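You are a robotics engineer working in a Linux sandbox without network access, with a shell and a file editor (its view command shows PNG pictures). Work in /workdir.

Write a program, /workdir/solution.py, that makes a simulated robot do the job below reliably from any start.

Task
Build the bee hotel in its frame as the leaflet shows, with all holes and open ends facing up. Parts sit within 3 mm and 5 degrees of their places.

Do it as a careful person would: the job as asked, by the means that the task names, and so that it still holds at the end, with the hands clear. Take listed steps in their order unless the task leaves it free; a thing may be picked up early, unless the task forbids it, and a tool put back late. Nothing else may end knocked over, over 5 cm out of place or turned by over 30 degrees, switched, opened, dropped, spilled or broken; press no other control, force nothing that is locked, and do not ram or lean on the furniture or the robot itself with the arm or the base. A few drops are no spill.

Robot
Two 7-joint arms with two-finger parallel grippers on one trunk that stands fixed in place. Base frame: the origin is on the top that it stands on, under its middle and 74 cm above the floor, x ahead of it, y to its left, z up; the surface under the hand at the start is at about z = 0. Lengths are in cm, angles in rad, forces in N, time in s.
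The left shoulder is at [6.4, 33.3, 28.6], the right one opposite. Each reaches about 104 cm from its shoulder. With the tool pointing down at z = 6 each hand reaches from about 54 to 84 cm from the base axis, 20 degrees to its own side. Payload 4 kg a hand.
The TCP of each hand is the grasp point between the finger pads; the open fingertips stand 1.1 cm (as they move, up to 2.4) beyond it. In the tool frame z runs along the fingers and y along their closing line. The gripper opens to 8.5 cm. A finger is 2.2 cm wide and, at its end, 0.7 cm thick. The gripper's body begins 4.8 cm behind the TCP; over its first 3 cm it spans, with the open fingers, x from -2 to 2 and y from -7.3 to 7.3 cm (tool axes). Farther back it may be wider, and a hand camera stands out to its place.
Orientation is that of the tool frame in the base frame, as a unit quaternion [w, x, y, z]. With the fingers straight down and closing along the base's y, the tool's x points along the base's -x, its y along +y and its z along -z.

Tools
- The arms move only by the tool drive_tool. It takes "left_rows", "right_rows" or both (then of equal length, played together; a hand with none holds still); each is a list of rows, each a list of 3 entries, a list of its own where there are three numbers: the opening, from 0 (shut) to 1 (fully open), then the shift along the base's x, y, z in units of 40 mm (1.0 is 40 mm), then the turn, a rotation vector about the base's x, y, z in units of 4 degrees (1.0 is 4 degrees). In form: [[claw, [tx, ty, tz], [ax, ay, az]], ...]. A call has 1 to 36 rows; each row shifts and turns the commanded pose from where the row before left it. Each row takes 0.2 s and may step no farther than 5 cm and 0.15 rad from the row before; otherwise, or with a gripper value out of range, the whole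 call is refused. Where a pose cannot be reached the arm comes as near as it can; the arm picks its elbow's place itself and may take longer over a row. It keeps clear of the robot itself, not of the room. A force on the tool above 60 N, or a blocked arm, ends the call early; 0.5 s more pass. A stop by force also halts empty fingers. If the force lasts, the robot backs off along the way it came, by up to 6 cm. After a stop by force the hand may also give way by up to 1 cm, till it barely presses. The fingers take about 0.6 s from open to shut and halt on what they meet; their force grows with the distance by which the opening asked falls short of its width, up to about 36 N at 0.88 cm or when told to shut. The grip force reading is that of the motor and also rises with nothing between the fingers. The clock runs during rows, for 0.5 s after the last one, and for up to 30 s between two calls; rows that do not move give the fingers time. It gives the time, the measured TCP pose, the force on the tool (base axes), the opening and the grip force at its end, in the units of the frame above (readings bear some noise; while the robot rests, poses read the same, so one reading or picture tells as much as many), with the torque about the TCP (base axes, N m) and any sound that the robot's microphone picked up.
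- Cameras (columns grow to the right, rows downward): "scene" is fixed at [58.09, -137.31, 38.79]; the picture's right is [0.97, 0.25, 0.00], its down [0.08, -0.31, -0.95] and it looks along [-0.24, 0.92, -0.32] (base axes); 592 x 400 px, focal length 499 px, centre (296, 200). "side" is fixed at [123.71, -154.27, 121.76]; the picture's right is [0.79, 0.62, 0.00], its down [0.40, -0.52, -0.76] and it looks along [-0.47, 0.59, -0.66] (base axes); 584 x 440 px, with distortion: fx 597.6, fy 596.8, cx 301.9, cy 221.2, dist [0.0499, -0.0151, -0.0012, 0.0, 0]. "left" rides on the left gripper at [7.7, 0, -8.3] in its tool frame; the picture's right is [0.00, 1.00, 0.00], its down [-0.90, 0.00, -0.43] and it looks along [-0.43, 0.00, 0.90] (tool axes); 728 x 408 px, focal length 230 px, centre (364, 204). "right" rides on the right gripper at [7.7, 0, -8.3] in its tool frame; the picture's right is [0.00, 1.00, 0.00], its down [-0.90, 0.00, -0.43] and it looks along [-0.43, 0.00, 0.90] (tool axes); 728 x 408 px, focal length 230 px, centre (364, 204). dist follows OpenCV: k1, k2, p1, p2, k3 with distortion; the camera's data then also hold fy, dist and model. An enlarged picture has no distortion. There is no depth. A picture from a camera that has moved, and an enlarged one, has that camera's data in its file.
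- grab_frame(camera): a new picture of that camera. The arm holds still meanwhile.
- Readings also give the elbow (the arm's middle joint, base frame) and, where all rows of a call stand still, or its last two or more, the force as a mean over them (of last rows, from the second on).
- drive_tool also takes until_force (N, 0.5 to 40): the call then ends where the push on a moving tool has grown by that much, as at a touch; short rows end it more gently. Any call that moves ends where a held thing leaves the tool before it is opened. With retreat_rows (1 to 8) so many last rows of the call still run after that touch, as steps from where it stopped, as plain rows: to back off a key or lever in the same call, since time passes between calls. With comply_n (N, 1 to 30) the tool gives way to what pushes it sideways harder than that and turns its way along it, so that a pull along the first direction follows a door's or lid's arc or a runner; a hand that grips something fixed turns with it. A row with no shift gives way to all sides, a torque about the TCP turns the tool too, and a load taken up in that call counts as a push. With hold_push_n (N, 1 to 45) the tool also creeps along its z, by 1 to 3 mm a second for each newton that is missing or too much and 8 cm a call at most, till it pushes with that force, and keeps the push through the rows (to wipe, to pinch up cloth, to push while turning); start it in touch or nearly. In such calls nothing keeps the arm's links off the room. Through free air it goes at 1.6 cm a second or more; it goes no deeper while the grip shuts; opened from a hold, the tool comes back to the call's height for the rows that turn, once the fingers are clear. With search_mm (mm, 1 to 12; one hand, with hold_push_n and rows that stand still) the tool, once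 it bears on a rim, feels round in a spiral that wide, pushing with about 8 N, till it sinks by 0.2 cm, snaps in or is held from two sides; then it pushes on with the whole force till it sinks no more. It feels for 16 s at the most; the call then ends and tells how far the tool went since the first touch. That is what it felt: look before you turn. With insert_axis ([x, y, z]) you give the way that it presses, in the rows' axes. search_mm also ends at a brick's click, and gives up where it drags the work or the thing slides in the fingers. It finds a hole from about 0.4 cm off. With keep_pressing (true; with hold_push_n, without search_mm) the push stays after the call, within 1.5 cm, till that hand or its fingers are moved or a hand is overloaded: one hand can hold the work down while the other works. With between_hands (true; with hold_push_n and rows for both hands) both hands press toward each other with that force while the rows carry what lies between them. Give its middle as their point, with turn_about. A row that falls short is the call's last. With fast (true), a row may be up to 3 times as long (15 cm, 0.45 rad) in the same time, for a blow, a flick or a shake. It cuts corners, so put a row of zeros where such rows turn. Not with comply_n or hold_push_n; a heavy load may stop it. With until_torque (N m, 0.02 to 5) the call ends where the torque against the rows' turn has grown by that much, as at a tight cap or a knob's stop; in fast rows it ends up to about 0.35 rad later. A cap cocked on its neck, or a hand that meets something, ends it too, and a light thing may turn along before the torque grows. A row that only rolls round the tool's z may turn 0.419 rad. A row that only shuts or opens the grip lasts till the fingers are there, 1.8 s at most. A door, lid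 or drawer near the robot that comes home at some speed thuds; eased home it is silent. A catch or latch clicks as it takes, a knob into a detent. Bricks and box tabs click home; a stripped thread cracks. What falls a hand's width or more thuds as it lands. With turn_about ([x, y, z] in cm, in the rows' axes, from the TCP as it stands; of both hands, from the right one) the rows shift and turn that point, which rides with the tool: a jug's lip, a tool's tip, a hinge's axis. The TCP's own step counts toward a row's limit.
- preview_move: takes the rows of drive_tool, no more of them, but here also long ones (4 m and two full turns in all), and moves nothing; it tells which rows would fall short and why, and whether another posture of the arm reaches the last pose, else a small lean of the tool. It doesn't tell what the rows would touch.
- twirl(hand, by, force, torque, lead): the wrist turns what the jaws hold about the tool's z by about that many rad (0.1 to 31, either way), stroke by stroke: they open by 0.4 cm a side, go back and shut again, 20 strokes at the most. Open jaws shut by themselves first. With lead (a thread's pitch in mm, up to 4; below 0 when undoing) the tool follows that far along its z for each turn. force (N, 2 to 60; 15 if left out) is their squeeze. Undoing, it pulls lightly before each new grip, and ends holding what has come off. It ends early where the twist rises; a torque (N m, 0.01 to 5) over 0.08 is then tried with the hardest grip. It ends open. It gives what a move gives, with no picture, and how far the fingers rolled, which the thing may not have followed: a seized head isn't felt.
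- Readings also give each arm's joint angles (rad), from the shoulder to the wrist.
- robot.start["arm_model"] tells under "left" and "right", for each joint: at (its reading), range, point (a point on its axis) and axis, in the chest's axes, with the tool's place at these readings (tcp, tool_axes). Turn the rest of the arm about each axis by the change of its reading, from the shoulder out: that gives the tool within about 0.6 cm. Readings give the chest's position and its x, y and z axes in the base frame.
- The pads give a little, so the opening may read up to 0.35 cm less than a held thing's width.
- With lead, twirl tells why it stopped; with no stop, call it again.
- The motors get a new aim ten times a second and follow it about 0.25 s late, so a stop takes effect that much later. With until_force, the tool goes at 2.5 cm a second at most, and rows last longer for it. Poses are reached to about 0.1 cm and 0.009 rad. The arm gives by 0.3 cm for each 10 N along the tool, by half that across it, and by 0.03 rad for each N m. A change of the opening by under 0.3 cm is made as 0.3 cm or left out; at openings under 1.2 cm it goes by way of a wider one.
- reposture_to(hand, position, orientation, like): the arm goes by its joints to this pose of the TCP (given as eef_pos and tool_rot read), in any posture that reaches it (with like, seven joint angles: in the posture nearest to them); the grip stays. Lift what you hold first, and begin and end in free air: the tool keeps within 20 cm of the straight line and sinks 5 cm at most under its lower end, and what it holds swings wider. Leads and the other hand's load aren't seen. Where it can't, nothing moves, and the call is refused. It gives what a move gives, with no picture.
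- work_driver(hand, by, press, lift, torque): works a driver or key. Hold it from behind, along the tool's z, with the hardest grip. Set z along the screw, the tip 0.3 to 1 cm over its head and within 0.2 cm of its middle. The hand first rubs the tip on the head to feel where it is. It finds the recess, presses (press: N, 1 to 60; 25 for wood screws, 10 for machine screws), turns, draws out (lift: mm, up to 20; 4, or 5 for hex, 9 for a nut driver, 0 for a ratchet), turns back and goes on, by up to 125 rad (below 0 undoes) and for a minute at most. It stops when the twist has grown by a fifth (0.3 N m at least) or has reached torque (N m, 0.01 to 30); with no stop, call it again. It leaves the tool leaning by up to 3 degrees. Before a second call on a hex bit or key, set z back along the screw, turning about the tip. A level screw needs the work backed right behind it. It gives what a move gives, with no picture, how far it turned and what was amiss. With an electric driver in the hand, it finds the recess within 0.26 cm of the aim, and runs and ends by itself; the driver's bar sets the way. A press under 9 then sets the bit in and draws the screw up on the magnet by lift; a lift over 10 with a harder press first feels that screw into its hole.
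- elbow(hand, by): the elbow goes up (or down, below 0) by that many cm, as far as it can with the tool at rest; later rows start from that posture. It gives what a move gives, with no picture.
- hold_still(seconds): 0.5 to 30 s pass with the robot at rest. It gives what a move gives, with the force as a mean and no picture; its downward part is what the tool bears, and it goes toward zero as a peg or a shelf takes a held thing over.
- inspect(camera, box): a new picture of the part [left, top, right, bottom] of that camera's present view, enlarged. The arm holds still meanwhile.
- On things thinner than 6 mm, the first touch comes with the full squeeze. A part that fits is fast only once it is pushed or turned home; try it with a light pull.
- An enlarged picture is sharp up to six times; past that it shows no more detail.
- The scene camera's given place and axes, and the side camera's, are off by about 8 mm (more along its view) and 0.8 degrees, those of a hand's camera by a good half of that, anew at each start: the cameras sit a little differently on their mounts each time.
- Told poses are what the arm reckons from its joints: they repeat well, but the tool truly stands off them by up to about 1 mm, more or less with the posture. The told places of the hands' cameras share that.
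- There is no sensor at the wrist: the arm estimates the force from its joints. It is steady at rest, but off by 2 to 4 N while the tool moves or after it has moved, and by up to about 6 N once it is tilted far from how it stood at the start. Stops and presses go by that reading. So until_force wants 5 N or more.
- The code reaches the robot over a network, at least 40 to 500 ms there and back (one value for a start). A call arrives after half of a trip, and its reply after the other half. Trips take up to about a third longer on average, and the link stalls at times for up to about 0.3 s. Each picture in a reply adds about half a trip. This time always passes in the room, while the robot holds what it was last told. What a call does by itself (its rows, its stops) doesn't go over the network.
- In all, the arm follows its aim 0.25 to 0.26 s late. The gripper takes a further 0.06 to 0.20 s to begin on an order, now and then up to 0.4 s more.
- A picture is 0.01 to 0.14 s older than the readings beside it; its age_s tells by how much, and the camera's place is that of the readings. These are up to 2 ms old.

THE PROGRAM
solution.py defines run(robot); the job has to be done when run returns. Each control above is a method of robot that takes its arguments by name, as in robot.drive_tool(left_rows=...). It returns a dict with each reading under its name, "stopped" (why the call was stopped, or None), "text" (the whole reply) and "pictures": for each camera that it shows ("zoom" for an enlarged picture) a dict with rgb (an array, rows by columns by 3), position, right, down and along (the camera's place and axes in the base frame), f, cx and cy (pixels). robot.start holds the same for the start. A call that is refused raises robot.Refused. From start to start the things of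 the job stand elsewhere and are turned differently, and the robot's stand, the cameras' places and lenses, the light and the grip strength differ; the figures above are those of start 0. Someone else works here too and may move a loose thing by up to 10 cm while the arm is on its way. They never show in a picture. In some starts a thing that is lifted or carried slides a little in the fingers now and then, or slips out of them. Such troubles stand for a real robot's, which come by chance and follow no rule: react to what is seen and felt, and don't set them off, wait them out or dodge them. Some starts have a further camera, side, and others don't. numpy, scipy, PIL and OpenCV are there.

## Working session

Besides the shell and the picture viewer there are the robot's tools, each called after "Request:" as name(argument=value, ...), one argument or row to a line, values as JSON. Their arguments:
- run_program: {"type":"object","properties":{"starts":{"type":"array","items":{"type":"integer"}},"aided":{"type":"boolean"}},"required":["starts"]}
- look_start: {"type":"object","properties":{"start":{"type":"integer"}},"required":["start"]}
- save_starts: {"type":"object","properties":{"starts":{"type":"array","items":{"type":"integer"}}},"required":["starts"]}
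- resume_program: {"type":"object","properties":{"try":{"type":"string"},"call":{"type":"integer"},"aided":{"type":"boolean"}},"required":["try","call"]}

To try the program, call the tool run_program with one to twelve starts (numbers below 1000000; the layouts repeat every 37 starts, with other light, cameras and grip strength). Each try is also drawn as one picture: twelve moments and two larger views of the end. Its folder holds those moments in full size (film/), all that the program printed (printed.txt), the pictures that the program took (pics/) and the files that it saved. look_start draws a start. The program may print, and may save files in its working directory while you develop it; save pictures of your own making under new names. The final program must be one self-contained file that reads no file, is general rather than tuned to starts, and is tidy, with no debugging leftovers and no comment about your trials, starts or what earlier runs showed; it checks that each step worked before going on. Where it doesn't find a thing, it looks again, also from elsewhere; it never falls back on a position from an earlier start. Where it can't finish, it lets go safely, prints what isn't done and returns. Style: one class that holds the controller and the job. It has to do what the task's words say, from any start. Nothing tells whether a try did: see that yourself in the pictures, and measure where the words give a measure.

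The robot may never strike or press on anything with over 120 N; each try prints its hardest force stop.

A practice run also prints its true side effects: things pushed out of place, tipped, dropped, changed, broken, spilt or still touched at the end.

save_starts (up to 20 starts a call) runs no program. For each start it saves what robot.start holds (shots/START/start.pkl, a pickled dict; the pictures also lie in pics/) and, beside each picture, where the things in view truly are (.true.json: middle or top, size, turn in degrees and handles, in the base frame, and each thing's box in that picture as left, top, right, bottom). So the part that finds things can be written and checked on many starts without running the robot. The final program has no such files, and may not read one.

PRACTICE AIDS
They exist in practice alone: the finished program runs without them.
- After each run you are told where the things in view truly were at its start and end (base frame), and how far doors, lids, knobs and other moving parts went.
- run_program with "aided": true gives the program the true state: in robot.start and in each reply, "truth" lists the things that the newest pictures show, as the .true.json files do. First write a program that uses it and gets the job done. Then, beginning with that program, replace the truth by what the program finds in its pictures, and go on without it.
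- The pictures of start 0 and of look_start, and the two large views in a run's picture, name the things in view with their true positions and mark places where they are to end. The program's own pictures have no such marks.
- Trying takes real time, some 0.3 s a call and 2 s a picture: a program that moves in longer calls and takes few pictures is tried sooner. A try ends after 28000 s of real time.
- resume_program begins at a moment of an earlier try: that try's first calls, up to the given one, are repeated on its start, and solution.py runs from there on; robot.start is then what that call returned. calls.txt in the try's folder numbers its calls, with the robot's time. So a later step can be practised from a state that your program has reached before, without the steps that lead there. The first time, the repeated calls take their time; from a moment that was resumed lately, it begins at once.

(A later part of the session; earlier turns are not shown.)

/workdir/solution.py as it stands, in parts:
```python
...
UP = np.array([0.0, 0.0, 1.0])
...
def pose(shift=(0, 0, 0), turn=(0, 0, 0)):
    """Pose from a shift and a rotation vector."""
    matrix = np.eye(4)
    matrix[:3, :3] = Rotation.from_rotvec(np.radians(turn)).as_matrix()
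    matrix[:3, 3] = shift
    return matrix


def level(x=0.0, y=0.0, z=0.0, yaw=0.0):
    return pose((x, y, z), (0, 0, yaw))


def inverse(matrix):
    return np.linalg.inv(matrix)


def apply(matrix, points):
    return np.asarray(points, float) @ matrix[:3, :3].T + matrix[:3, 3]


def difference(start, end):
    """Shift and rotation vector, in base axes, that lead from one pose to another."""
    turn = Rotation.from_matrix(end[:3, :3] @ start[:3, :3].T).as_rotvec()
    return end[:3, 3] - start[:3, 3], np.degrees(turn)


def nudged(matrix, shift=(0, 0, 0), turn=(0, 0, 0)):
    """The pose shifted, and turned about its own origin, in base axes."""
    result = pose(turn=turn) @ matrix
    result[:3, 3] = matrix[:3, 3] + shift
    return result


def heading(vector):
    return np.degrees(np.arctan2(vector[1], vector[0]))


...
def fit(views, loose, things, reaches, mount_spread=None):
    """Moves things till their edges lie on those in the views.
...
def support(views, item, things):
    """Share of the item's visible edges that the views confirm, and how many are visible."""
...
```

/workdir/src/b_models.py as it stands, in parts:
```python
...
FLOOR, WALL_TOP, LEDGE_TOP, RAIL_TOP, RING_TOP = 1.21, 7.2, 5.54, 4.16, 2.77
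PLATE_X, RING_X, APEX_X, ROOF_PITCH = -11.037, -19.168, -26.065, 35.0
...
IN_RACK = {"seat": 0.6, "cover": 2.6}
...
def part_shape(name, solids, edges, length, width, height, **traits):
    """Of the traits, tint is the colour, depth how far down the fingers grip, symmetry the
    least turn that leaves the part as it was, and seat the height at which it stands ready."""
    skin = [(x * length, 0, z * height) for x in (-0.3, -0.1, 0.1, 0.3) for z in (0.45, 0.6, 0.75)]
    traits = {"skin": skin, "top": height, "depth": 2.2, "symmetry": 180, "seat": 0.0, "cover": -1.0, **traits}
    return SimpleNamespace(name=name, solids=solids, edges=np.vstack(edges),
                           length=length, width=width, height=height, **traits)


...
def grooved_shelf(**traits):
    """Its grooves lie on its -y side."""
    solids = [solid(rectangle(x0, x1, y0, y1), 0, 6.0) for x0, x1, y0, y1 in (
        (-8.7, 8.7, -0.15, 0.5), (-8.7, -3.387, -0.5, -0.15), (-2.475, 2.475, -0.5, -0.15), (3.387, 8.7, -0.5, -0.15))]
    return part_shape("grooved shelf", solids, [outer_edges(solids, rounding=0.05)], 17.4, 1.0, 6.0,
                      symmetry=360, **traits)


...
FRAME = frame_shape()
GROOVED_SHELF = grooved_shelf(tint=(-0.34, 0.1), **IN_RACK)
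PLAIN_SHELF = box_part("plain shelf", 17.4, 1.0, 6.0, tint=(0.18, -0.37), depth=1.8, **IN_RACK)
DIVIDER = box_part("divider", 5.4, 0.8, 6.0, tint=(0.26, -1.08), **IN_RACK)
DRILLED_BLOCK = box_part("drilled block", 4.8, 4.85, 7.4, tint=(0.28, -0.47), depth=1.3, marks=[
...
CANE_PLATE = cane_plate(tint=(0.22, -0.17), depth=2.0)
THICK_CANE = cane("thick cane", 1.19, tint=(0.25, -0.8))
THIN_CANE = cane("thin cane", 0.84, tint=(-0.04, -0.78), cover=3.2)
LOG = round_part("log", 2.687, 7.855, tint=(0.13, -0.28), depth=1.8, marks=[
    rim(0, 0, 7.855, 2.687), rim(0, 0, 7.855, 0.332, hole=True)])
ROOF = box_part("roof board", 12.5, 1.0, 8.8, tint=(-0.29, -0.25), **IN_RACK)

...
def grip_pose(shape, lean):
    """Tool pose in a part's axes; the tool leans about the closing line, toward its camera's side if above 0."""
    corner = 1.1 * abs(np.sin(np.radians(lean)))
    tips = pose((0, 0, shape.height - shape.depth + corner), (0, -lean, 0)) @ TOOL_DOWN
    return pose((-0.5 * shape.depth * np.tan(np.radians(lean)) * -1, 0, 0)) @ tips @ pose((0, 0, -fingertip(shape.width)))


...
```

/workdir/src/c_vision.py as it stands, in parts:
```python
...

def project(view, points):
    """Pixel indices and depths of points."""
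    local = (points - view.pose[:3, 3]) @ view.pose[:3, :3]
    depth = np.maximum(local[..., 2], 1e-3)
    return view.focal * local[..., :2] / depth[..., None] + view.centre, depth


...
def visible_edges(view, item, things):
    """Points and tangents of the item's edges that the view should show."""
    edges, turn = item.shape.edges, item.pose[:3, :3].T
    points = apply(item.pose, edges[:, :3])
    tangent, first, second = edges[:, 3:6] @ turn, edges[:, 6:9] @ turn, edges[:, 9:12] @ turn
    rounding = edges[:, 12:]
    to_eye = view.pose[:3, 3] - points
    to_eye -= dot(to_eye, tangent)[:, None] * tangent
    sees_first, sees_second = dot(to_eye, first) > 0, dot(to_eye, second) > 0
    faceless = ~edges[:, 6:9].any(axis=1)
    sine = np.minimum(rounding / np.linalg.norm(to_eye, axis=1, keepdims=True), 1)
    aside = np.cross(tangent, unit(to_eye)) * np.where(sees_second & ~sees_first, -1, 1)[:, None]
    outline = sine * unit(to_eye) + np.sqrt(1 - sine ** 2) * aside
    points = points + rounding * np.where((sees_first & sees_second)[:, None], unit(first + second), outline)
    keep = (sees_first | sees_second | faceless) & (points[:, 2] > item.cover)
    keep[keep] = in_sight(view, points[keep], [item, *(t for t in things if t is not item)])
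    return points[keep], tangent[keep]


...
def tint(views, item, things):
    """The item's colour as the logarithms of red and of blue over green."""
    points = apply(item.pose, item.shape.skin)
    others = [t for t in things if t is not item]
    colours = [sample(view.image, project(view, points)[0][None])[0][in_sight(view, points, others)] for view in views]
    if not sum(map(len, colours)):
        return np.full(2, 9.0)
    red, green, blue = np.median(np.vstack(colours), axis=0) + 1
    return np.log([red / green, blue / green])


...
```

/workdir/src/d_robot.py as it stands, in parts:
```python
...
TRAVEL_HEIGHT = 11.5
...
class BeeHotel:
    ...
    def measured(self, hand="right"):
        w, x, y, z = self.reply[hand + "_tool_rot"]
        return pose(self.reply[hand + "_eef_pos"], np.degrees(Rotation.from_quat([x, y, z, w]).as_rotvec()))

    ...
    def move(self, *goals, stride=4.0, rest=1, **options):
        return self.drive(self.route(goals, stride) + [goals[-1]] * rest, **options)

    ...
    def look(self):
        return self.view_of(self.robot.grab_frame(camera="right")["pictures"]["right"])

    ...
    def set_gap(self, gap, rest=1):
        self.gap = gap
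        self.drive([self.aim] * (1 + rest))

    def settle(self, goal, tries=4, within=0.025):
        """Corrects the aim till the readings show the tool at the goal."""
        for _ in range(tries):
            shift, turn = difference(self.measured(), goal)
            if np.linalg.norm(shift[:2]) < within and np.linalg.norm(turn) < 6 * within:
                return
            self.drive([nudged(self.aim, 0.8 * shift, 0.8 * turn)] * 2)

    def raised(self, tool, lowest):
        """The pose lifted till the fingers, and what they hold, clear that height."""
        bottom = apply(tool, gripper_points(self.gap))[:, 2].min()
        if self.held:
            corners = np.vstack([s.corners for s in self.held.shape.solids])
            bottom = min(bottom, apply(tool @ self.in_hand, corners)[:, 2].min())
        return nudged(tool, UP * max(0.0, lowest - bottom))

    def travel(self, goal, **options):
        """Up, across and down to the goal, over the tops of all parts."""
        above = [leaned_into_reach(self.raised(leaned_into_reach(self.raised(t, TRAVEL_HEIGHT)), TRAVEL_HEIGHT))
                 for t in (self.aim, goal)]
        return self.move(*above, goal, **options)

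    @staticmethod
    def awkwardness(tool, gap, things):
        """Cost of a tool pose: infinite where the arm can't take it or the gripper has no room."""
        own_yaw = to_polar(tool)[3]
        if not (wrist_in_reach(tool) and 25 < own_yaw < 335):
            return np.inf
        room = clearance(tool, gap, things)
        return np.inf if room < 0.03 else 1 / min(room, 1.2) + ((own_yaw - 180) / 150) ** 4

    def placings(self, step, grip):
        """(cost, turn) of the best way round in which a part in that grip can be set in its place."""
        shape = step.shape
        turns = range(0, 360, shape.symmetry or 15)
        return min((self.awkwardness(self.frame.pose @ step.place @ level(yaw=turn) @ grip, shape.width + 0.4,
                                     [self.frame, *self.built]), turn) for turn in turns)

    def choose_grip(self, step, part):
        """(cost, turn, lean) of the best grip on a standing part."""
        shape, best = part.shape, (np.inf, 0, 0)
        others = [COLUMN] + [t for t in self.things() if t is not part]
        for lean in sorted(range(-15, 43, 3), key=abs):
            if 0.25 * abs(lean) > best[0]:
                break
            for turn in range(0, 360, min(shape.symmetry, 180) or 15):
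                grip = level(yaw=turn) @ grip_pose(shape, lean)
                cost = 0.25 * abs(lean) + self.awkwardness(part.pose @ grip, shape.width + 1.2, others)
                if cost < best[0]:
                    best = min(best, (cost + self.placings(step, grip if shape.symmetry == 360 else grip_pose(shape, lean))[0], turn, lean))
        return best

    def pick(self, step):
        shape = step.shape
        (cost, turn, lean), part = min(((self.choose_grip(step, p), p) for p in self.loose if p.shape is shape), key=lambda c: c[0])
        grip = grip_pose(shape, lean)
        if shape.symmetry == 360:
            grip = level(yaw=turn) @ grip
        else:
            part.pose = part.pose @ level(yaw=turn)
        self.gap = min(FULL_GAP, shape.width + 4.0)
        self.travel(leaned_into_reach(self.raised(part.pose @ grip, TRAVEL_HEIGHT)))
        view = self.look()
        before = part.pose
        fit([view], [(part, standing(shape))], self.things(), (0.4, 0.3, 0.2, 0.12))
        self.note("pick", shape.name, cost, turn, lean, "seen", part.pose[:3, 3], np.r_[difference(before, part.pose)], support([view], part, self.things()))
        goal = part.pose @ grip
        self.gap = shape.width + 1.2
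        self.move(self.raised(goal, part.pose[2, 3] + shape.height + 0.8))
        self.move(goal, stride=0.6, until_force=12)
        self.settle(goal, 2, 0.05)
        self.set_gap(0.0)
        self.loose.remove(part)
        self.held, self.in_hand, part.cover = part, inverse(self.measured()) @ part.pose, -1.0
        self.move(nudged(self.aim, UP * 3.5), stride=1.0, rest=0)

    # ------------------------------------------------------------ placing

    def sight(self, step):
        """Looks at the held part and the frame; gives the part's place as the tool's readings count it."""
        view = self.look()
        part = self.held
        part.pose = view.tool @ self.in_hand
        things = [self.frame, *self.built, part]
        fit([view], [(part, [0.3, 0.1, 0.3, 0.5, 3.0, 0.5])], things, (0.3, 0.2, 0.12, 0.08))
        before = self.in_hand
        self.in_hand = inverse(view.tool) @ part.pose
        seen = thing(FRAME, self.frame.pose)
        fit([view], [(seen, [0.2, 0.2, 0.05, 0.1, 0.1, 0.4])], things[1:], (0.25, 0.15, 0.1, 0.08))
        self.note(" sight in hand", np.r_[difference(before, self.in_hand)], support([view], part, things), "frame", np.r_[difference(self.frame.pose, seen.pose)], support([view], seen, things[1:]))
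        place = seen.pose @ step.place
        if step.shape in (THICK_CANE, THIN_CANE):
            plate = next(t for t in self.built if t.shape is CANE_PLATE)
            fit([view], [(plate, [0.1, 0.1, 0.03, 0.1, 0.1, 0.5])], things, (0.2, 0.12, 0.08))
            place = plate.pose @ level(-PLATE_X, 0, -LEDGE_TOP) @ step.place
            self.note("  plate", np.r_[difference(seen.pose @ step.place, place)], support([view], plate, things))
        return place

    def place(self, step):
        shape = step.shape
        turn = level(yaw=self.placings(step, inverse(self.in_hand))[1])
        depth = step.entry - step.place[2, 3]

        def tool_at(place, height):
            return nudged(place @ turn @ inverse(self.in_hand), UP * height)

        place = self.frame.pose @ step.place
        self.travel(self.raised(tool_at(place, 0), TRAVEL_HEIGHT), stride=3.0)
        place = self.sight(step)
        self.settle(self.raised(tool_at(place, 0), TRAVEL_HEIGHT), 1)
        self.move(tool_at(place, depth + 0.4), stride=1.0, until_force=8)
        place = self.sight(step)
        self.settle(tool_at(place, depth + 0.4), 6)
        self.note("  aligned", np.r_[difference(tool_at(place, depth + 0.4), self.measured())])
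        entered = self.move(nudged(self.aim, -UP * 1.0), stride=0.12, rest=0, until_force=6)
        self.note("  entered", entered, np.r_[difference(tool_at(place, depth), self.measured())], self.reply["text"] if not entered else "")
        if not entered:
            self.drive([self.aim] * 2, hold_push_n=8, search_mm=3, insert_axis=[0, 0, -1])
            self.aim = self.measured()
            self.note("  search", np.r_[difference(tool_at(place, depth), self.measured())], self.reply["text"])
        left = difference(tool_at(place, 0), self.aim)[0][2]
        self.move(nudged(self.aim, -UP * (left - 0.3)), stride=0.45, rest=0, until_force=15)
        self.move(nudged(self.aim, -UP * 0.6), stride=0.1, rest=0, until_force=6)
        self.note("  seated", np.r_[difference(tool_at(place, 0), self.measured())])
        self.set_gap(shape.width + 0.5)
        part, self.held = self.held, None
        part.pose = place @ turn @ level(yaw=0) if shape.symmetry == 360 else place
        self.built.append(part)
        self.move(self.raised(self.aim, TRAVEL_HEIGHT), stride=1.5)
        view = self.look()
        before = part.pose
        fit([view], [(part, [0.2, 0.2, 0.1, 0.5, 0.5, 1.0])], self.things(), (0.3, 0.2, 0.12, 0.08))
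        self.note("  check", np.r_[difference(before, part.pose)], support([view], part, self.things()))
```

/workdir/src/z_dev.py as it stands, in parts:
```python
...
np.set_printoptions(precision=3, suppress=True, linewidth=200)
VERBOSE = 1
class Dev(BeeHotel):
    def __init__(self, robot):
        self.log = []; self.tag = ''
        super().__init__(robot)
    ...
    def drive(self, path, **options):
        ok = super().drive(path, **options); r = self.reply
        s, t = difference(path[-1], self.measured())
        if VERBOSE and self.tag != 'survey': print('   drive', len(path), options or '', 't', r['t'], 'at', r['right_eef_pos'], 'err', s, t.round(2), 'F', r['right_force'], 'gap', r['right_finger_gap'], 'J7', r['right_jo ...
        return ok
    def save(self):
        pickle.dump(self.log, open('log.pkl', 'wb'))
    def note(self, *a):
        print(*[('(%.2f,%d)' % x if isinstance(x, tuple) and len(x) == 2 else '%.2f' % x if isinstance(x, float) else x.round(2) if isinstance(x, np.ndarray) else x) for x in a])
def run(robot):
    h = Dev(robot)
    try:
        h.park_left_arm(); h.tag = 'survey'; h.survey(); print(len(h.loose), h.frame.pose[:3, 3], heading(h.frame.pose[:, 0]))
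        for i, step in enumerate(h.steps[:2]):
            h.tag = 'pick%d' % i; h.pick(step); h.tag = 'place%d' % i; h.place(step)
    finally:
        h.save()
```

View /workdir/dev/m1.png

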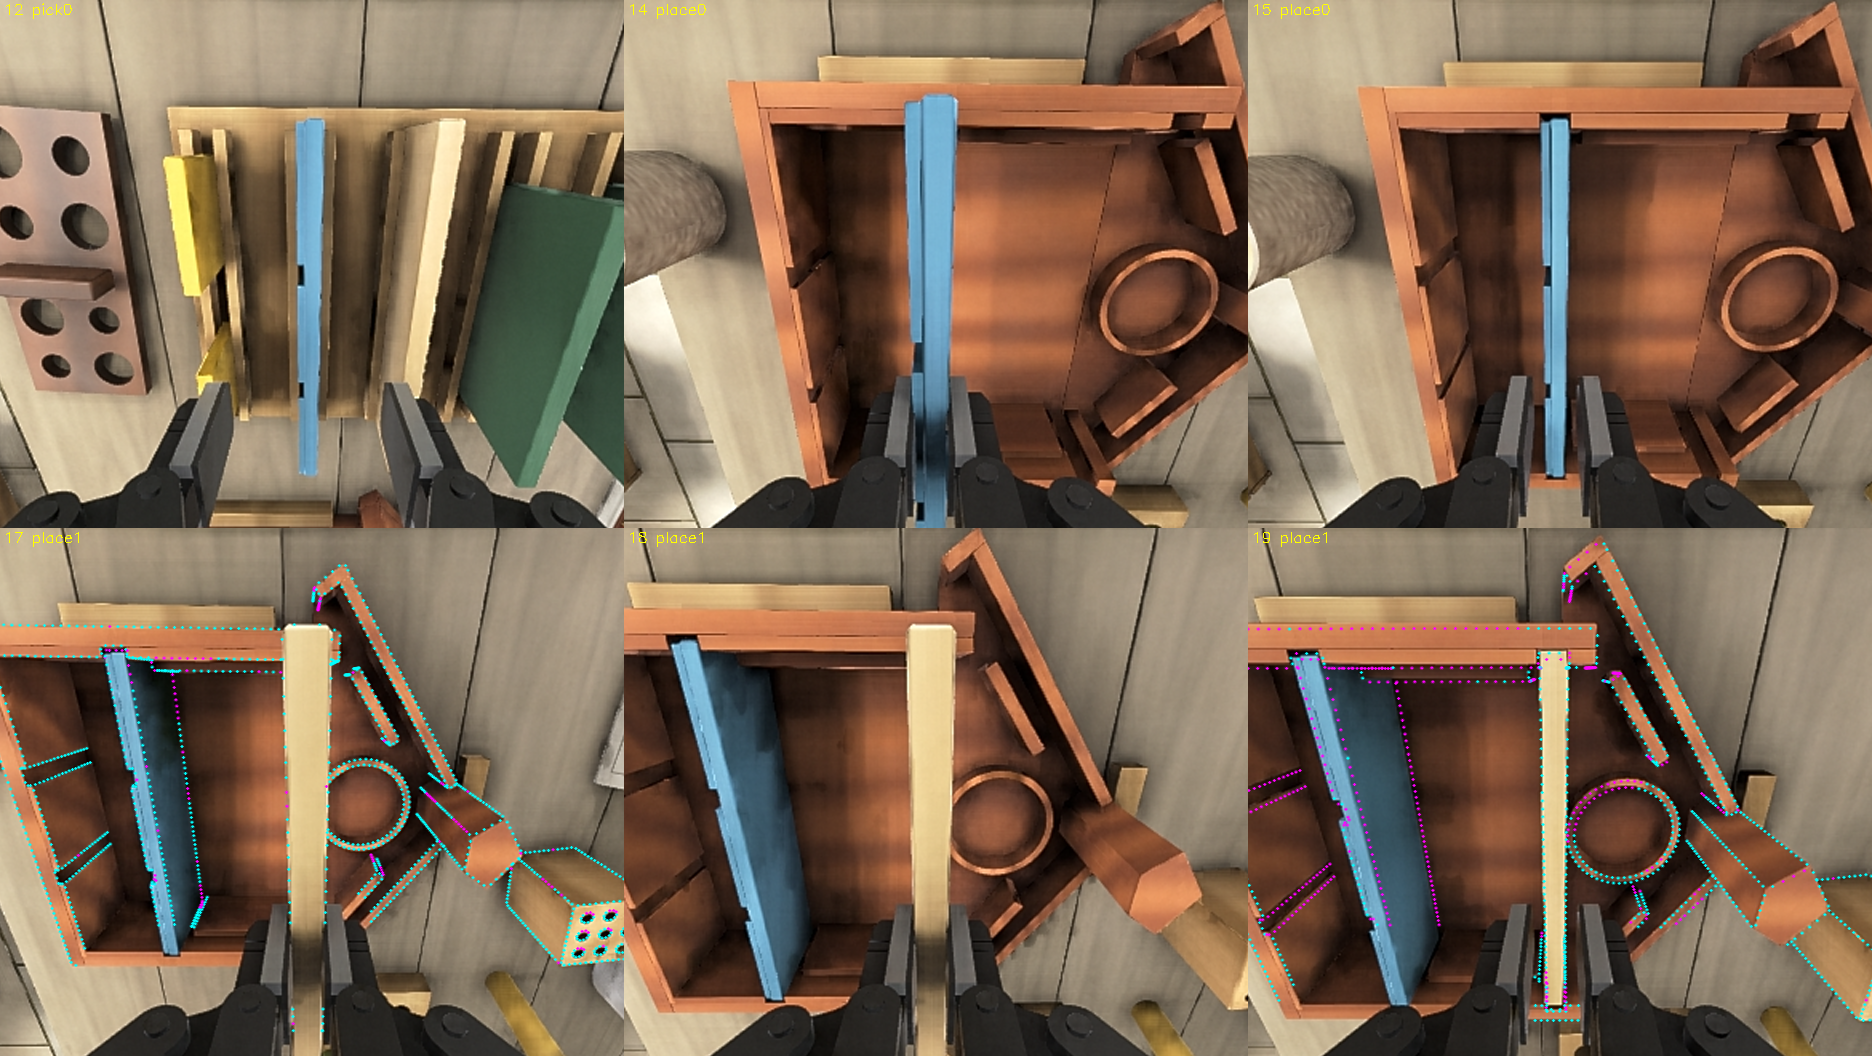

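```bash
cd /workdir; python3 - <<'E'
s=open('src/b_models.py').read()
s=s.replace("pose((-0.5 * shape.depth * np.tan(np.radians(lean)) * -1, 0, 0))","pose((0.5 * shape.depth * np.tan(np.radians(lean)), 0, 0))")
s=s.replace('''"cover": -1.0, **traits''','''"cover": -1.0,
              "slack": (0.1, 0.1), **traits''')
s=s.replace("GROOVED_SHELF = grooved_shelf(","GROOVED_SHELF = grooved_shelf(slack=(0.12, 0.06), ").replace("depth=1.8, **IN_RACK","depth=1.8, slack=(0.16, 0.06), **IN_RACK").replace("tint=(0.26, -1.08),","tint=(0.26, -1.08), slack=(0.12, 0.06),")
s=s.replace("tint=(0.25, -0.8))","tint=(0.25, -0.8), slack=(0.06, 0.06))").replace("cover=3.2)","slack=(0.06, 0.06), cover=3.2)").replace("tint=(-0.29, -0.25),","tint=(-0.29, -0.25), slack=(0.1, 0.06),")
open('src/b_models.py','w').write(s)
s=open('src/d_robot.py').read()
a=s.index("    def settle("); b=s.index("    def raised(")
s=s[:a]+s[b:]
s=s.replace("        return self.move(*above, goal, **options)\n","""        self.move(*above, goal, **options)
        shift, turn = difference(self.aim, self.measured())
        self.aim = nudged(self.aim, 0.5 * shift, 0.5 * turn)

    def lower(self, distance, stride, force):
        \"\"\"Feels its way straight down; gives how much of the distance is left.\"\"\"
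        floor, left = self.measured()[2, 3] - distance, distance
        while not self.move(nudged(self.aim, -UP * left), stride=stride, rest=0, until_force=force):
            before, left = left, self.measured()[2, 3] - floor
            if before - left < 0.15 or left < 0.1:
                return left
        return 0.0
""")
s=s.replace("        self.settle(goal, 2, 0.05)\n","")
s=s[:s.index("    # ------------------------------------------------------------ placing")]+'''    # ------------------------------------------------------------ placing

    def track_frame(self, view):
        """Follows the frame, with all that is built into it, as it shifts between its cleats."""
        before = self.frame.pose
        self.frame.pose = level(*before[:2, 3], 0, heading(before[:, 0]))
        things = [*self.built, self.held] if self.held else self.built
        fit([view], [(self.frame, [0.2, 0.2, 0.05, 0.1, 0.1, 0.5])], things, (0.35, 0.2, 0.12, 0.08))
        for part in self.built:
            part.pose = self.frame.pose @ inverse(before) @ part.pose
        self.note("    frame", self.frame.pose[:3, 3], heading(self.frame.pose[:, 0]), support([view], self.frame, things))

    def sight(self, step):
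        """Looks at the held part and at the frame; gives the part's place."""
        view = self.look()
        part = self.held
        part.pose = view.tool @ self.in_hand
        things = [self.frame, *self.built, part]
        fit([view], [(part, [0.3, 0.1, 0.3, 0.5, 3.0, 0.5])], things, (0.3, 0.2, 0.12, 0.08))
        self.in_hand = inverse(view.tool) @ part.pose
        self.note("    in hand", np.r_[difference(self.gripped, self.in_hand)], support([view], part, things))
        self.track_frame(view)
        if step.shape in (THICK_CANE, THIN_CANE):
            plate = next(t for t in self.built if t.shape is CANE_PLATE)
            fit([view], [(plate, [0.1, 0.1, 0.03, 0.1, 0.1, 0.5])], things, (0.2, 0.12, 0.08))
            return plate.pose @ level(-PLATE_X, 0, -LEDGE_TOP) @ step.place
        return self.frame.pose @ step.place

    def align(self, goal):
        """Corrects the aim till the readings put the held part's foot at the goal, well within its slack."""
        shape = self.held.shape
        corners = shape.solids[0].corners
        foot = corners[corners[:, 2] == 0] * (shape.symmetry > 0)
        for attempt in range(10):
            now = self.measured() @ self.in_hand
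            miss = apply(inverse(goal) @ now, foot) - foot
            if np.max(np.abs(miss) / (*shape.slack, 0.3)) < 0.45 + 0.05 * attempt:
                break
            shift, turn = difference(now, goal)
            gain = 1.0 if np.linalg.norm(shift) > 0.15 else 0.7
            self.move(nudged(now, gain * shift, gain * turn) @ inverse(now) @ self.aim, stride=1.0)
        self.note("    aligned", attempt, np.r_[difference(np.eye(4), inverse(goal) @ self.measured() @ self.in_hand)])

    def place(self, step):
        shape = step.shape
        turn = level(yaw=self.placings(step, inverse(self.in_hand))[1])
        depth = step.entry - step.place[2, 3]

        def tool_at(place, height):
            return nudged(place @ turn @ inverse(self.in_hand), UP * height)

        def height_over(place):
            return (self.measured() @ self.in_hand)[2, 3] - place[2, 3]

        aside = level(0.6 * (shape is ROOF))
        self.travel(self.raised(tool_at(self.frame.pose @ step.place @ aside, 0), TRAVEL_HEIGHT), stride=3.0)
        place = self.sight(step)
        self.move(self.raised(tool_at(place @ aside, 0), TRAVEL_HEIGHT), tool_at(place @ aside, depth + 0.4), stride=1.0, until_force=10)
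        for attempt in range(5):
            place = self.sight(step)
            self.align(nudged(place @ turn, UP * (depth + 0.3)))
            left = self.lower(height_over(place) - depth + 0.9, 0.15, 8)
            self.note("  entry", attempt, left, np.r_[difference(np.eye(4), inverse(place @ turn) @ self.measured() @ self.in_hand)] - [0, 0, depth, 0, 0, 0])
            if left < 0.3:
                break
            self.move(nudged(self.aim, UP * (depth + 0.4 - height_over(place))), stride=0.5)
        else:
            raise RuntimeError("no entry")
        self.sight(step)
        left = self.lower(height_over(place) - 0.3, 0.45, 15)
        self.move(nudged(self.aim, -UP * 0.7), stride=0.12, rest=0, until_force=8)
        self.note("  seated", left, np.r_[difference(np.eye(4), inverse(place @ turn) @ self.measured() @ self.in_hand)])
        self.set_gap(shape.width + 0.5)
        part, self.held = self.held, None
        part.pose = place @ turn
        self.built.append(part)
        self.move(self.raised(self.aim, TRAVEL_HEIGHT), stride=1.5)
        view = self.look()
        self.track_frame(view)
        fit([view], [(part, [0.2, 0.2, 0.1, 0.5, 0.5, 1.0 * (shape.symmetry > 0)])], self.things(), (0.3, 0.2, 0.12, 0.08))
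        self.note("  check", np.r_[difference(np.eye(4), inverse(self.frame.pose @ step.place @ turn) @ part.pose)], support([view], part, self.things()))
'''
s=s.replace("        self.move(nudged(self.aim, UP * 3.5), stride=1.0, rest=0)","        self.gripped = self.in_hand\n        self.note('    gap', self.reply['right_finger_gap'])\n        self.move(nudged(self.aim, UP * 3.5), stride=1.0, rest=0)")
open('src/d_robot.py','w').write(s)
s=open('src/z_dev.py').read()
s=s.replace("h.steps[:2]","h.steps").replace("if VERBOSE and self.tag != 'survey': print(","self.trace.append((self.tag, len(path), options, r['t'], r['right_eef_pos'], s, t, r['right_force'], r['right_finger_gap'], r['right_joint angles'], r['stopped']))\n        if VERBOSE and self.tag != 'survey': print(").replace("VERBOSE = 1","VERBOSE = 0").replace("self.log = [];","self.log = []; self.trace = []; self.notes = open('notes.txt', 'w');")
s=s.replace("open('log.pkl', 'wb'))","open('log.pkl', 'wb')); pickle.dump(self.trace, open('trace.pkl', 'wb')); self.notes.close()").replace("for x in a])","for x in a], '#%d' % (len(self.log) - 1), file=self.notes)")
open('src/z_dev.py','w').write(s)
E
cat src/[a-dz]_*.py > solution.py
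```

```text
(no output)
```

Request:
run_program(
  starts=[0],
)

```text
start 0: the program crashed; ended at 145 s after 76 calls; force stops 0; side effects: wj bees divider1 is still touched; picture: runs/013_start0/film.png
truly, at the start (base frame, cm): grooved shelf board middle [41.5, -79.0, 3.6], turned 90.0 degrees; plain shelf board middle [36.5, -79.0, 3.6], turned 90.0 degrees; divider board middle [46.5, -83.7, 3.6], turned 90.0 degrees; drilled block middle [17.6, -18.2, 3.7], turned 24.0 degrees; roof board middle [31.5, -79.0, 5.0], turned 90.0 degrees; divider board middle [46.5, -74.3, 3.6], turned 90.0 degrees; drilled block middle [18.5, -42.2, 3.7], turned -82.0 degrees; roof board middle [26.5, -79.0, 5.0], turned 90.0 degrees; lacewing block middle [49.0, -19.5, 3.7], turned -154.0 degrees; cane plate middle [55.7, -80.1, 1.7], turned 87.0 degrees; thick bamboo cane middle [42.2, -29.8, 4.5], turned -79.0 degrees; thin bamboo cane middle [29.0, -29.5, 4.5], turned 90.0 degrees; thin bamboo cane middle [35.0, -23.7, 4.5], turned 90.0 degrees; thick bamboo cane middle [24.3, -19.0, 4.5], turned -38.0 degrees; thick bamboo cane middle [58.9, -10.7, 4.5], turned 53.0 degrees; thin bamboo cane middle [29.0, -17.9, 4.5], turned 90.0 degrees
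truly, at the end (base frame, cm): grooved shelf board middle [46.3, -49.0, 4.2], turned 90.0 degrees; plain shelf board middle [37.8, -49.0, 4.2], turned 90.0 degrees; divider board middle [46.5, -83.7, 3.6], turned 90.0 degrees; drilled block middle [17.6, -18.2, 3.7], turned 24.0 degrees; roof board middle [31.5, -79.0, 5.0], turned 90.0 degrees; divider board middle [46.5, -74.3, 3.6], turned 90.0 degrees; drilled block middle [18.5, -42.2, 3.7], turned -82.0 degrees; roof board middle [26.5, -79.0, 5.0], turned 90.0 degrees; lacewing block middle [49.0, -19.5, 3.7], turned -154.0 degrees; cane plate middle [55.7, -80.1, 1.7], turned 87.0 degrees; thick bamboo cane middle [42.2, -29.8, 4.5], turned -79.0 degrees; thin bamboo cane middle [29.0, -29.5, 4.5], turned 90.0 degrees; thin bamboo cane middle [35.0, -23.7, 4.5], turned 90.0 degrees; thick bamboo cane middle [24.3, -19.0, 4.5], turned -38.0 degrees; thick bamboo cane middle [58.9, -10.7, 4.5], turned 53.0 degrees; thin bamboo cane middle [29.0, -17.9, 4.5], turned 90.0 degrees
19 [ 53.108 -49.062   0.   ] -0.01872955184078769
Traceback (most recent call last):
  File "solution.py", line 1025, in run
    h.tag = 'pick%d' % i; h.pick(step); h.tag = 'place%d' % i; h.place(step)
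                          ~~~~~~^^^^^^
  File "solution.py", line 908, in pick
    self.loose.remove(part)
    ~~~~~~~~~~~~~~~~~^^^^^^
ValueError: The truth value of an array with more than one element is ambiguous. Use a.any() or a.all()
```

```bash
cd /workdir; sed -i 's/        self.loose.remove(part)/        self.loose = without(self.loose, part)/; s/if step.shape in (THICK_CANE, THIN_CANE):/if step.shape is THICK_CANE or step.shape is THIN_CANE:/; s/\[t for t in self.things() if t is not part\]/without(self.things(), part)/' src/d_robot.py
python3 - <<'E'
s=open('src/c_vision.py').read()
s=s.replace('''def project(''','''def without(things, item):
    return [other for other in things if other is not item]


def project(''',1).replace("[item, *(t for t in things if t is not item)]","[item, *without(things, item)]").replace("others = [t for t in things if t is not item]","others = without(things, item)")
open('src/c_vision.py','w').write(s)
E
cat src/[a-dz]_*.py > solution.py; wc -l src/*; cat runs/013_start0/notes.txt
```

```text
  155 src/a_geometry.py
  212 src/b_models.py
  247 src/c_vision.py
  384 src/d_robot.py
   33 src/z_dev.py
 1031 total
pick grooved shelf 1.71 0 0 seen [ 41.54 -79.1    0.6 ] [-0.03  0.06  0.   -0.   -0.    0.07] (0.98,127) #12
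    gap 0.99 #12
    in hand [ 0.02 -0.01 -0.   -0.04  0.44  0.14] (0.95,60) #13
    frame [ 53.08 -49.07   0.02] -0.03 (0.89,875) #13
    in hand [ 0.04 -0.01  0.01 -0.08  0.64  0.2 ] (0.94,67) #14
    frame [ 53.07 -49.05   0.03] -0.04 (0.90,797) #14
    aligned 5 [ 0.01  0.01 -0.03  0.31  0.04 -0.1 ] #14
  entry 0 0.00 [ 0.02 -0.01 -1.    0.31  0.04 -0.1 ] #14
    in hand [ 0.05 -0.01  0.02 -0.1   0.7   0.24] (0.95,67) #15
    frame [ 53.07 -49.05   0.04] -0.03 (0.90,784) #15
  seated 0.00 [-0.05 -0.04 -0.05  0.25  0.5   0.02] #15
    frame [ 53.08 -49.07   0.02] -0.08 (0.91,883) #16
  check [-0.01 -0.02 -0.05  0.1   0.07 -0.01] (0.97,128) #16
pick plain shelf 5.30 0 0 seen [ 36.52 -79.09   0.6 ] [-0.02  0.05  0.    0.   -0.   -0.06] (1.00,102) #17
    gap 0.99 #17
    in hand [ 0.04 -0.02 -0.15 -0.05  0.7  -0.13] (0.93,60) #18
    frame [ 53.12 -49.06   0.03] -0.06 (0.93,789) #18
    in hand [ 0.04 -0.02 -0.17 -0.05  0.77 -0.12] (0.92,52) #19
    frame [ 53.11 -49.07   0.04] -0.06 (0.94,746) #19
    aligned 6 [ 0.02 -0.01  0.06 -0.38 -0.02  0.11] #19
  entry 0 0.00 [-0.02 -0.05 -0.96 -0.3  -0.1   0.11] #19
    in hand [ 0.05 -0.02 -0.16 -0.04  0.89 -0.11] (0.91,53) #20
    frame [ 53.12 -49.06   0.05] -0.07 (0.95,723) #20
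  seated 0.00 [-0.09 -0.04  0.09 -0.23  0.59  0.1 ] #20
    frame [ 53.13 -49.06   0.04] -0.02 (0.92,834) #21
  check [ 0.03 -0.03 -0.02  0.04  0.14 -0.05] (1.00,102) #21
pick divider 1.67 0 0 seen [ 46.53 -83.75   0.6 ] [-0.06  0.15  0.    0.   -0.    0.06] (1.00,56) #22
```

Request:
run_program(
  starts=[0],
)

```text
start 0: the program ran to its end; ended at 827 s after 393 calls; force stops 0; side effects: none; picture: runs/014_start0/film.png
truly, at the start (base frame, cm): grooved shelf board middle [41.5, -79.0, 3.6], turned 90.0 degrees; plain shelf board middle [36.5, -79.0, 3.6], turned 90.0 degrees; divider board middle [46.5, -83.7, 3.6], turned 90.0 degrees; drilled block middle [17.6, -18.2, 3.7], turned 24.0 degrees; roof board middle [31.5, -79.0, 5.0], turned 90.0 degrees; divider board middle [46.5, -74.3, 3.6], turned 90.0 degrees; drilled block middle [18.5, -42.2, 3.7], turned -82.0 degrees; roof board middle [26.5, -79.0, 5.0], turned 90.0 degrees; lacewing block middle [49.0, -19.5, 3.7], turned -154.0 degrees; cane plate middle [55.7, -80.1, 1.7], turned 87.0 degrees; thick bamboo cane middle [42.2, -29.8, 4.5], turned -79.0 degrees; thin bamboo cane middle [29.0, -29.5, 4.5], turned 90.0 degrees; thin bamboo cane middle [35.0, -23.7, 4.5], turned 90.0 degrees; thick bamboo cane middle [24.3, -19.0, 4.5], turned -38.0 degrees; thick bamboo cane middle [58.9, -10.7, 4.5], turned 53.0 degrees; thin bamboo cane middle [29.0, -17.9, 4.5], turned 90.0 degrees
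truly, at the end (base frame, cm): grooved shelf board middle [46.4, -49.0, 4.2], turned 90.0 degrees; plain shelf board middle [37.8, -49.0, 4.2], turned 90.0 degrees; divider board middle [49.4, -52.0, 4.2], turned 180.0 degrees; drilled block middle [49.3, -54.9, 4.9], turned 0.0 degrees; roof board middle [33.0, -42.6, 5.6], turned -125.0 degrees; divider board middle [49.4, -46.1, 4.2], turned 180.0 degrees; drilled block middle [49.3, -43.2, 4.9], turned -90.0 degrees; roof board middle [33.0, -55.5, 5.6], turned 125.0 degrees; lacewing block middle [49.4, -49.0, 4.9], turned 90.0 degrees; cane plate middle [42.2, -49.1, 7.3], turned 90.0 degrees; thick bamboo cane middle [44.0, -46.2, 5.7], turned 12.0 degrees; thin bamboo cane middle [40.4, -55.5, 5.7], turned 30.0 degrees; thin bamboo cane middle [44.1, -52.0, 5.7], turned -15.0 degrees; thick bamboo cane middle [44.0, -55.4, 5.7], turned 82.0 degrees; thick bamboo cane middle [40.4, -51.9, 5.7], turned -97.0 degrees; thin bamboo cane middle [40.4, -46.3, 5.7], turned -16.0 degrees
19 [ 53.119 -49.062   0.   ] -0.02421982488945489
```

```bash
cd /workdir; grep -v 'frame \[' runs/014_start0/notes.txt | cut -c1-130 | sed 's/  */ /g' | tail -n +17
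```

```text
 seated 0.00 [-0.03 -0.01 0.04 0.1 0.54 -0.05] #20
 check [ 0.05 -0.02 -0.01 -0.01 0.03 -0.04] (1.00,102) #21
pick divider 1.67 0 0 seen [ 46.52 -83.74 0.6 ] [-0.07 0.16 0. 0. -0. 0.15] (0.98,56) #22
 gap 0.81 #22
 in hand [ 0.03 0.01 -0.05 -0.09 0.51 -0.11] (1.00,54) #23
 in hand [ 0.05 0. -0.07 0.01 0.57 -0.21] (1.00,53) #24
 aligned 3 [ 0.03 0.02 -0. -0.19 -0.01 0.08] #24
 entry 0 0.00 [ 0.03 0.02 -0.91 -0.19 -0.01 0.08] #24
 in hand [ 0.04 0. -0.08 0.03 -0.29 -0.23] (0.98,51) #25
 seated 0.00 [-0. 0.03 0.12 -0.21 -0.87 0.1 ] #25
 check [-0.03 0.05 -0.03 0. 0. -0.21] (0.97,38) #26
pick divider 1.67 0 0 seen [ 46.51 -74.38 0.6 ] [-0.08 0.08 0. 0. -0. -0.2 ] (1.00,56) #27
 gap 0.81 #27
 in hand [-0.04 -0.02 0.07 -0.13 0.28 -0.02] (0.96,53) #28
 in hand [-0.03 -0.02 0.06 -0.08 0.19 -0.05] (0.96,53) #29
 aligned 3 [-0.06 -0.01 -0.04 -0.21 0.3 0.12] #29
 entry 0 0.00 [-0.06 -0.01 -0.87 -0.21 0.3 0.12] #29
 in hand [-0.08 -0.01 0.07 -0.2 -0.04 -0.04] (0.96,51) #30
 seated 0.00 [-0.04 -0.02 -0.11 -0.1 -0.05 0.11] #30
 check [-0.08 -0.03 -0.02 0. -0.07 -0.41] (1.00,36) #31
pick drilled block 8.58 180 9 seen [ 17.61 -18.21 -0. ] [ 0.02 -0. 0. -0. -0. -0.19] (0.93,197) #32
 gap 4.84 #32
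 in hand [ 0.02 -0.06 -0.09 -0.37 0.38 0.21] (0.91,183) #33
 in hand [ 0.03 -0.09 -0.1 -0.14 0.43 0.26] (0.91,187) #34
 aligned 1 [ 0. 0. 0.08 -0.22 0.05 -0.18] #34
 entry 0 0.00 [-0.04 -0.06 -0.92 -0.22 0.05 -0.18] #34
 in hand [ 0.02 -0.11 -0.11 -0.01 0.27 0.4 ] (0.88,175) #35
 seated 0.00 [-0.01 -0.07 0.1 -0.32 -0.11 -0.33] #35
 check [ 0.01 0.01 0. 0.06 0.07 -0.23] (0.90,153) #36
pick drilled block 10.92 180 18 seen [ 18.51 -42.18 -0. ] [ 0.01 0.03 0. -0. -0. 0.01] (0.98,197) #37
 gap 4.87 #37
 in hand [ 0.05 -0.04 -0.13 -0.1 0.29 0.08] (0.91,190) #38
 in hand [ 0.06 -0.03 -0.14 -0.11 0.26 0.09] (0.91,190) #39
 aligned 0 [ 0.02 0. 0.05 0.25 -0.3 -0.17] #39
 entry 0 0.00 [ 0.02 -0.07 -0.85 0.23 -0.3 -0.06] #39
 in hand [ 0.04 -0.03 -0.13 -0.09 0.19 0.13] (0.89,175) #40
 seated 0.00 [ 0.06 -0.02 0.11 0.21 -0.37 -0.1 ] #40
 check [ 0.1 0. 0.01 -0.07 0.09 0.28] (0.95,154) #41
pick lacewing block 6.38 180 0 seen [ 49.1 -19.56 0. ] [-0.07 -0.05 0. -0. -0. -0.15] (0.99,151) #42
 gap 4.84 #42
 in hand [ 0.02 -0.04 -0.08 0.1 0.07 -0.1 ] (0.98,144) #43
 in hand [ 0.04 -0.01 -0.09 -0.1 0.18 -0.08] (0.95,144) #44
 aligned 4 [ 0. 0.06 -0.04 0.14 -0.26 -0.04] #44
 entry 0 0.00 [ 0.03 -0.04 -0.88 0.14 -0.26 -0.04] #44
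 in hand [ 0.01 -0.02 -0.08 -0.04 -0.01 -0.18] (0.99,144) #45
 seated 0.00 [ 0.06 -0.04 0.08 0.08 -0.44 0.05] #45
 check [-0.03 -0.04 0.07 0.06 -0.03 0.06] (0.98,108) #46
pick cane plate 1.67 0 0 seen [ 55.7 -80.14 0. ] [-0.11 0.14 0. 0. -0. -0.01] (0.93,386) #47
 gap 1.21 #47
 in hand [-0.01 -0.05 -0.11 0.1 0.08 0.02] (0.92,245) #48
 in hand [-0. -0.04 -0.11 0.21 0.2 0.07] (0.96,245) #49
 aligned 2 [-0.01 0.01 -0.01 -0.21 -0.14 -0.01] #49
 entry 0 0.00 [-0.03 0.01 -0.94 -0.21 -0.14 -0.01] #49
 in hand [ 0.03 -0.04 -0.2 0.42 0.23 0.17] (0.94,196) #50
 seated 0.00 [-0.15 0. 0.24 -0.42 0.24 -0.1 ] #50
 check [-0.13 0.04 0.09 0.14 0.16 0.15] (0.97,261) #51
pick thick cane 2.19 180 0 seen [ 42.26 -29.85 -0. ] [-0.08 -0.05 -0. -0. 0. 0. ] (0.98,94) #52
 gap 2.36 #52
 in hand [-0.05 -0.07 0. 0.17 0.15 -0. ] (0.97,86) #53
 in hand [-0.05 -0.06 -0.03 0.18 -0.06 -0. ] (0.97,85) #54
 aligned 2 [ 0.02 0. 0.01 -0.09 0.26 -0.25] #54
 entry 0 0.00 [-0.02 0.03 -0.9 -0.17 0.18 -0.25] #54
 in hand [-0.09 -0.05 -0.01 0.14 -0.22 -0. ] (0.96,71) #55
 seated 0.00 [-0.04 0.03 -0.09 -0.13 0.02 -0.25] #55
 check [ 5.66 -3.92 0.04 -0.47 -0.23 -179.9 ] (0.98,54) #56
pick thick cane 9.48 210 3 seen [ 58.93 -10.7 -0. ] [-0.18 -0.14 -0. -0. 0. -0. ] (0.99,94) #57
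 gap 2.39 #57
 in hand [-0.03 -0.06 -0.01 0.24 0.1 -0.01] (0.99,87) #58
 in hand [-0.02 -0.06 -0.02 0.3 0.08 -0.02] (0.95,87) #59
 aligned 2 [ 0.03 0.03 0.05 0.07 -0.14 -0.18] #59
 entry 0 0.00 [ 0.02 -0.04 -0.96 -0.27 0.19 -0.18] #59
 in hand [-0.06 -0.06 -0. 0.29 -0.1 -0.02] (0.97,73) #60
 seated 0.00 [ 0.06 -0.04 -0.13 -0.1 0.04 -0.08] #60
 check [ 6.78 -0.23 0.07 0.04 0.12 -179.53] (0.96,57) #61
pick thick cane 2.16 210 0 seen [ 24.33 -19.01 0. ] [-0.02 -0.03 -0. -0. 0. 0. ] (0.97,94) #62
 gap 2.39 #62
 in hand [-0.04 -0.06 -0.07 0.27 -0.09 -0. ] (0.97,86) #63
 in hand [-0.05 -0.07 -0.05 0.36 -0.09 -0. ] (0.93,86) #64
 aligned 2 [ 0.01 -0.02 0.04 -0.32 -0.12 -0.41] #64
 entry 0 0.00 [ 0. -0.07 -0.96 -0.21 -0.09 -0.41] #64
 in hand [-0.07 -0.06 -0.03 0.32 -0.09 0. ] (0.92,72) #65
 seated 0.00 [ 0.06 -0.04 -0.15 -0.17 -0.1 -0.41] #65
 check [ -9.65 9.08 0.1 -0.42 -0.04 -179.87] (0.94,54) #66
pick thick cane 9.69 195 18 seen [ 19.37 -31.09 0. ] [ 0.02 -0.01 -0. -0. 0. 0. ] (0.98,94) #67
 gap 2.36 #67
 in hand [-0.06 -0.03 0.04 0.27 0.2 -0.09] (0.90,83) #68
 in hand [-0.06 -0.04 0.03 0.3 0.13 -0.1 ] (0.98,86) #69
 aligned 1 [ 0. 0. 0.08 -0.15 -0.13 0.03] #69
 entry 0 0.00 [ 0.05 -0.01 -0.97 -0.15 -0.13 0.03] #69
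 in hand [-0.09 -0.03 0.04 0.27 -0.12 -0.09] (0.99,72) #70
 seated 0.00 [ 0.05 -0.03 -0.12 -0.1 -0.27 -0.08] #70
 check [ 0.29 -13.05 0.03 -0.31 0.28 -179.9 ] (0.98,54) #71
pick thin cane 3.52 195 0 seen [ 35.03 -23.71 -0. ] [-0.04 -0.02 -0. -0. 0. -0. ] (0.95,55) #72
 gap 1.67 #72
 in hand [-0.09 -0.04 -0.01 -0.35 -0.13 0. ] (0.98,70) #73
 in hand [-0.11 -0.05 0.01 -0.36 -0.16 0. ] (0.98,71) #74
 aligned 0 [ 0.01 -0.02 0.07 -0.08 0.06 0.03] #74
 entry 0 0.00 [ 0.01 -0.04 -0.85 -0.08 0.06 0.03] #74
 in hand [-0.15 -0.06 0.01 -0.34 -0.45 0. ] (1.00,60) #75
 seated 0.00 [ 0.05 -0.04 -0.16 -0.09 -0.23 0.03] #75
 check [ 5.77 3.93 0.06 0.02 0.26 -179.85] (0.97,43) #76
pick thin cane 16.84 210 6 seen [ 29.01 -17.92 -0. ] [-0.06 -0.04 -0. 0. 0. -0. ] (0.93,55) #77
 gap 1.67 #77
 in hand [ 0.02 -0.03 0.04 0.23 0.62 -0.02] (0.95,70) #78
 in hand [-0.04 -0.03 0.02 0.26 0.12 -0.03] (0.96,68) #79
 aligned 2 [-0.02 0. -0.04 0.14 0.03 -0.32] #79
 entry 0 0.00 [-0.02 0. -0.8 0.14 0.03 -0.32] #79
 in hand [-0.09 -0.03 0.02 0.22 -0.35 -0.03] (0.97,56) #80
 seated 0.00 [ 0.09 -0.02 -0.15 0.15 -0.61 -0.16] #80
 check [ -6.25 -1.98 0.06 0.16 0.23 -180. ] (0.94,43) #81
pick thin cane 4.86 210 0 seen [ 35.01 -12.11 -0. ] [-0.03 -0.05 -0. 0. 0. -0. ] (0.96,55) #82
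 gap 1.67 #82
 in hand [-0.05 -0.05 -0. 0.04 -0.01 -0. ] (0.99,70) #83
 in hand [-0.07 -0.04 0.01 -0. -0.01 -0. ] (0.99,71) #84
 aligned 4 [ 0.01 0.03 0.01 0.03 -0.17 0.01] #84
 entry 0 0.00 [ 0.05 0.01 -0.94 0.03 -0.17 0.01] #84
 in hand [-0.1 -0.04 0.01 0. -0.29 -0. ] (0.99,60) #85
 seated 0.00 [ 0.08 0.02 -0.14 0.02 -0.45 0.01] #85
 check [ 12.63 -3.96 0.06 0.25 0.13 179.89] (0.91,43) #86
pick thin cane 16.13 195 6 seen [ 29.04 -29.53 -0. ] [-0.01 -0.02 -0. -0. 0. -0. ] (0.95,55) #87
 gap 1.67 #87
 in hand [ 0.01 -0.04 0.03 0.1 0.94 -0.01] (0.93,72) #88
 in hand [-0.1 -0.06 0.06 0.31 0.3 -0.03] (1.00,71) #89
 aligned 3 [ 0.03 0.03 0.03 0.17 -0.11 0.27] #89
 entry 0 0.00 [-0.03 -0.03 -0.95 0.02 -0.05 0.26] #89
 in hand [-0.19 -0.05 0.11 0.26 -0.06 -0.03] (1.00,58) #90
 seated 0.00 [ 0.12 -0.02 -0.2 0.07 -0.41 0.26] #90
 check [ 6.6 -11.51 0.08 -0.07 -0.1 179.93] (0.95,43) #91
pick log 1.67 165 0 seen [ 60.55 -53.74 -0. ] [-0.05 0.04 0. 0. 0. -0. ] (0.91,121) #92
 gap 5.33 #92
 in hand [-0.05 -0.01 0.01 -0.04 -0.38 -0. ] (0.89,117) #93
 in hand [ 0.03 -0.02 -0.01 0.04 0.02 -0. ] (0.91,103) #94
 aligned 2 [-0.05 -0.02 -0.01 -0.15 0.05 0.24] #94
 entry 0 0.00 [ 0.02 -0.05 -0.86 -0.27 -0.07 0.24] #94
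 in hand [ 0.04 -0.03 -0.02 0.09 0.12 0. ] (0.95,98) #95
 seated 0.00 [-0. -0.05 -0.02 -0.33 0.03 0.24] #95
 check [-0.05 0.01 -0.02 0.07 0.05 0.04] (0.97,106) #96
pick roof board 1.67 0 0 seen [ 26.47 -79.05 0.6 ] [-0.02 0.09 -0. -0. -0. -0.08] (1.00,112) #97
 gap 0.99 #97
 in hand [-0.06 -0.04 -0.09 -0.22 -0.25 -0.07] (0.96,85) #98
 in hand [ 0.01 -0.03 -0.18 -0.37 0.04 -0.02] (0.95,92) #99
 aligned 5 [ 0.04 0.02 0.03 0.28 -0.19 -0.1 ] #99
 entry 0 0.00 [ 0.07 0.11 -0.97 0.17 -0.24 -0.1 ] #99
 in hand [-0.01 -0.04 -0.22 -0.33 -0.24 0.04] (0.93,89) #100
 seated 0.00 [ 0.04 0.03 0.2 0.23 -0.47 -0.15] #100
 check [-0.09 -0.02 0. -0.17 -0.03 -0.05] (0.97,117) #101
pick roof board 1.73 0 0 seen [ 31.47 -79.06 0.6 ] [-0.05 0.1 -0. -0. 0. 0.1 ] (0.97,112) #102
 gap 0.99 #102
 in hand [ 0.03 -0.03 -0.09 0.37 0.21 -0.2 ] (0.99,85) #103
 in hand [-0.01 -0.03 -0.16 0.42 -0.16 -0.19] (0.99,85) #104
 aligned 3 [-0.01 -0. 0.02 0.08 -0.16 0.07] #104
 entry 0 0.00 [-0.01 -0.01 -0.91 -0.02 -0.11 0.07] #104
 in hand [-0.01 -0.04 -0.2 0.39 -0.23 -0.15] (0.96,85) #105
 seated 0.00 [ 0.01 0.02 0.15 0.12 -0.23 0.03] #105
 check [ 0.07 0.05 -0.07 0.05 0.09 -0.02] (0.98,126) #106
```

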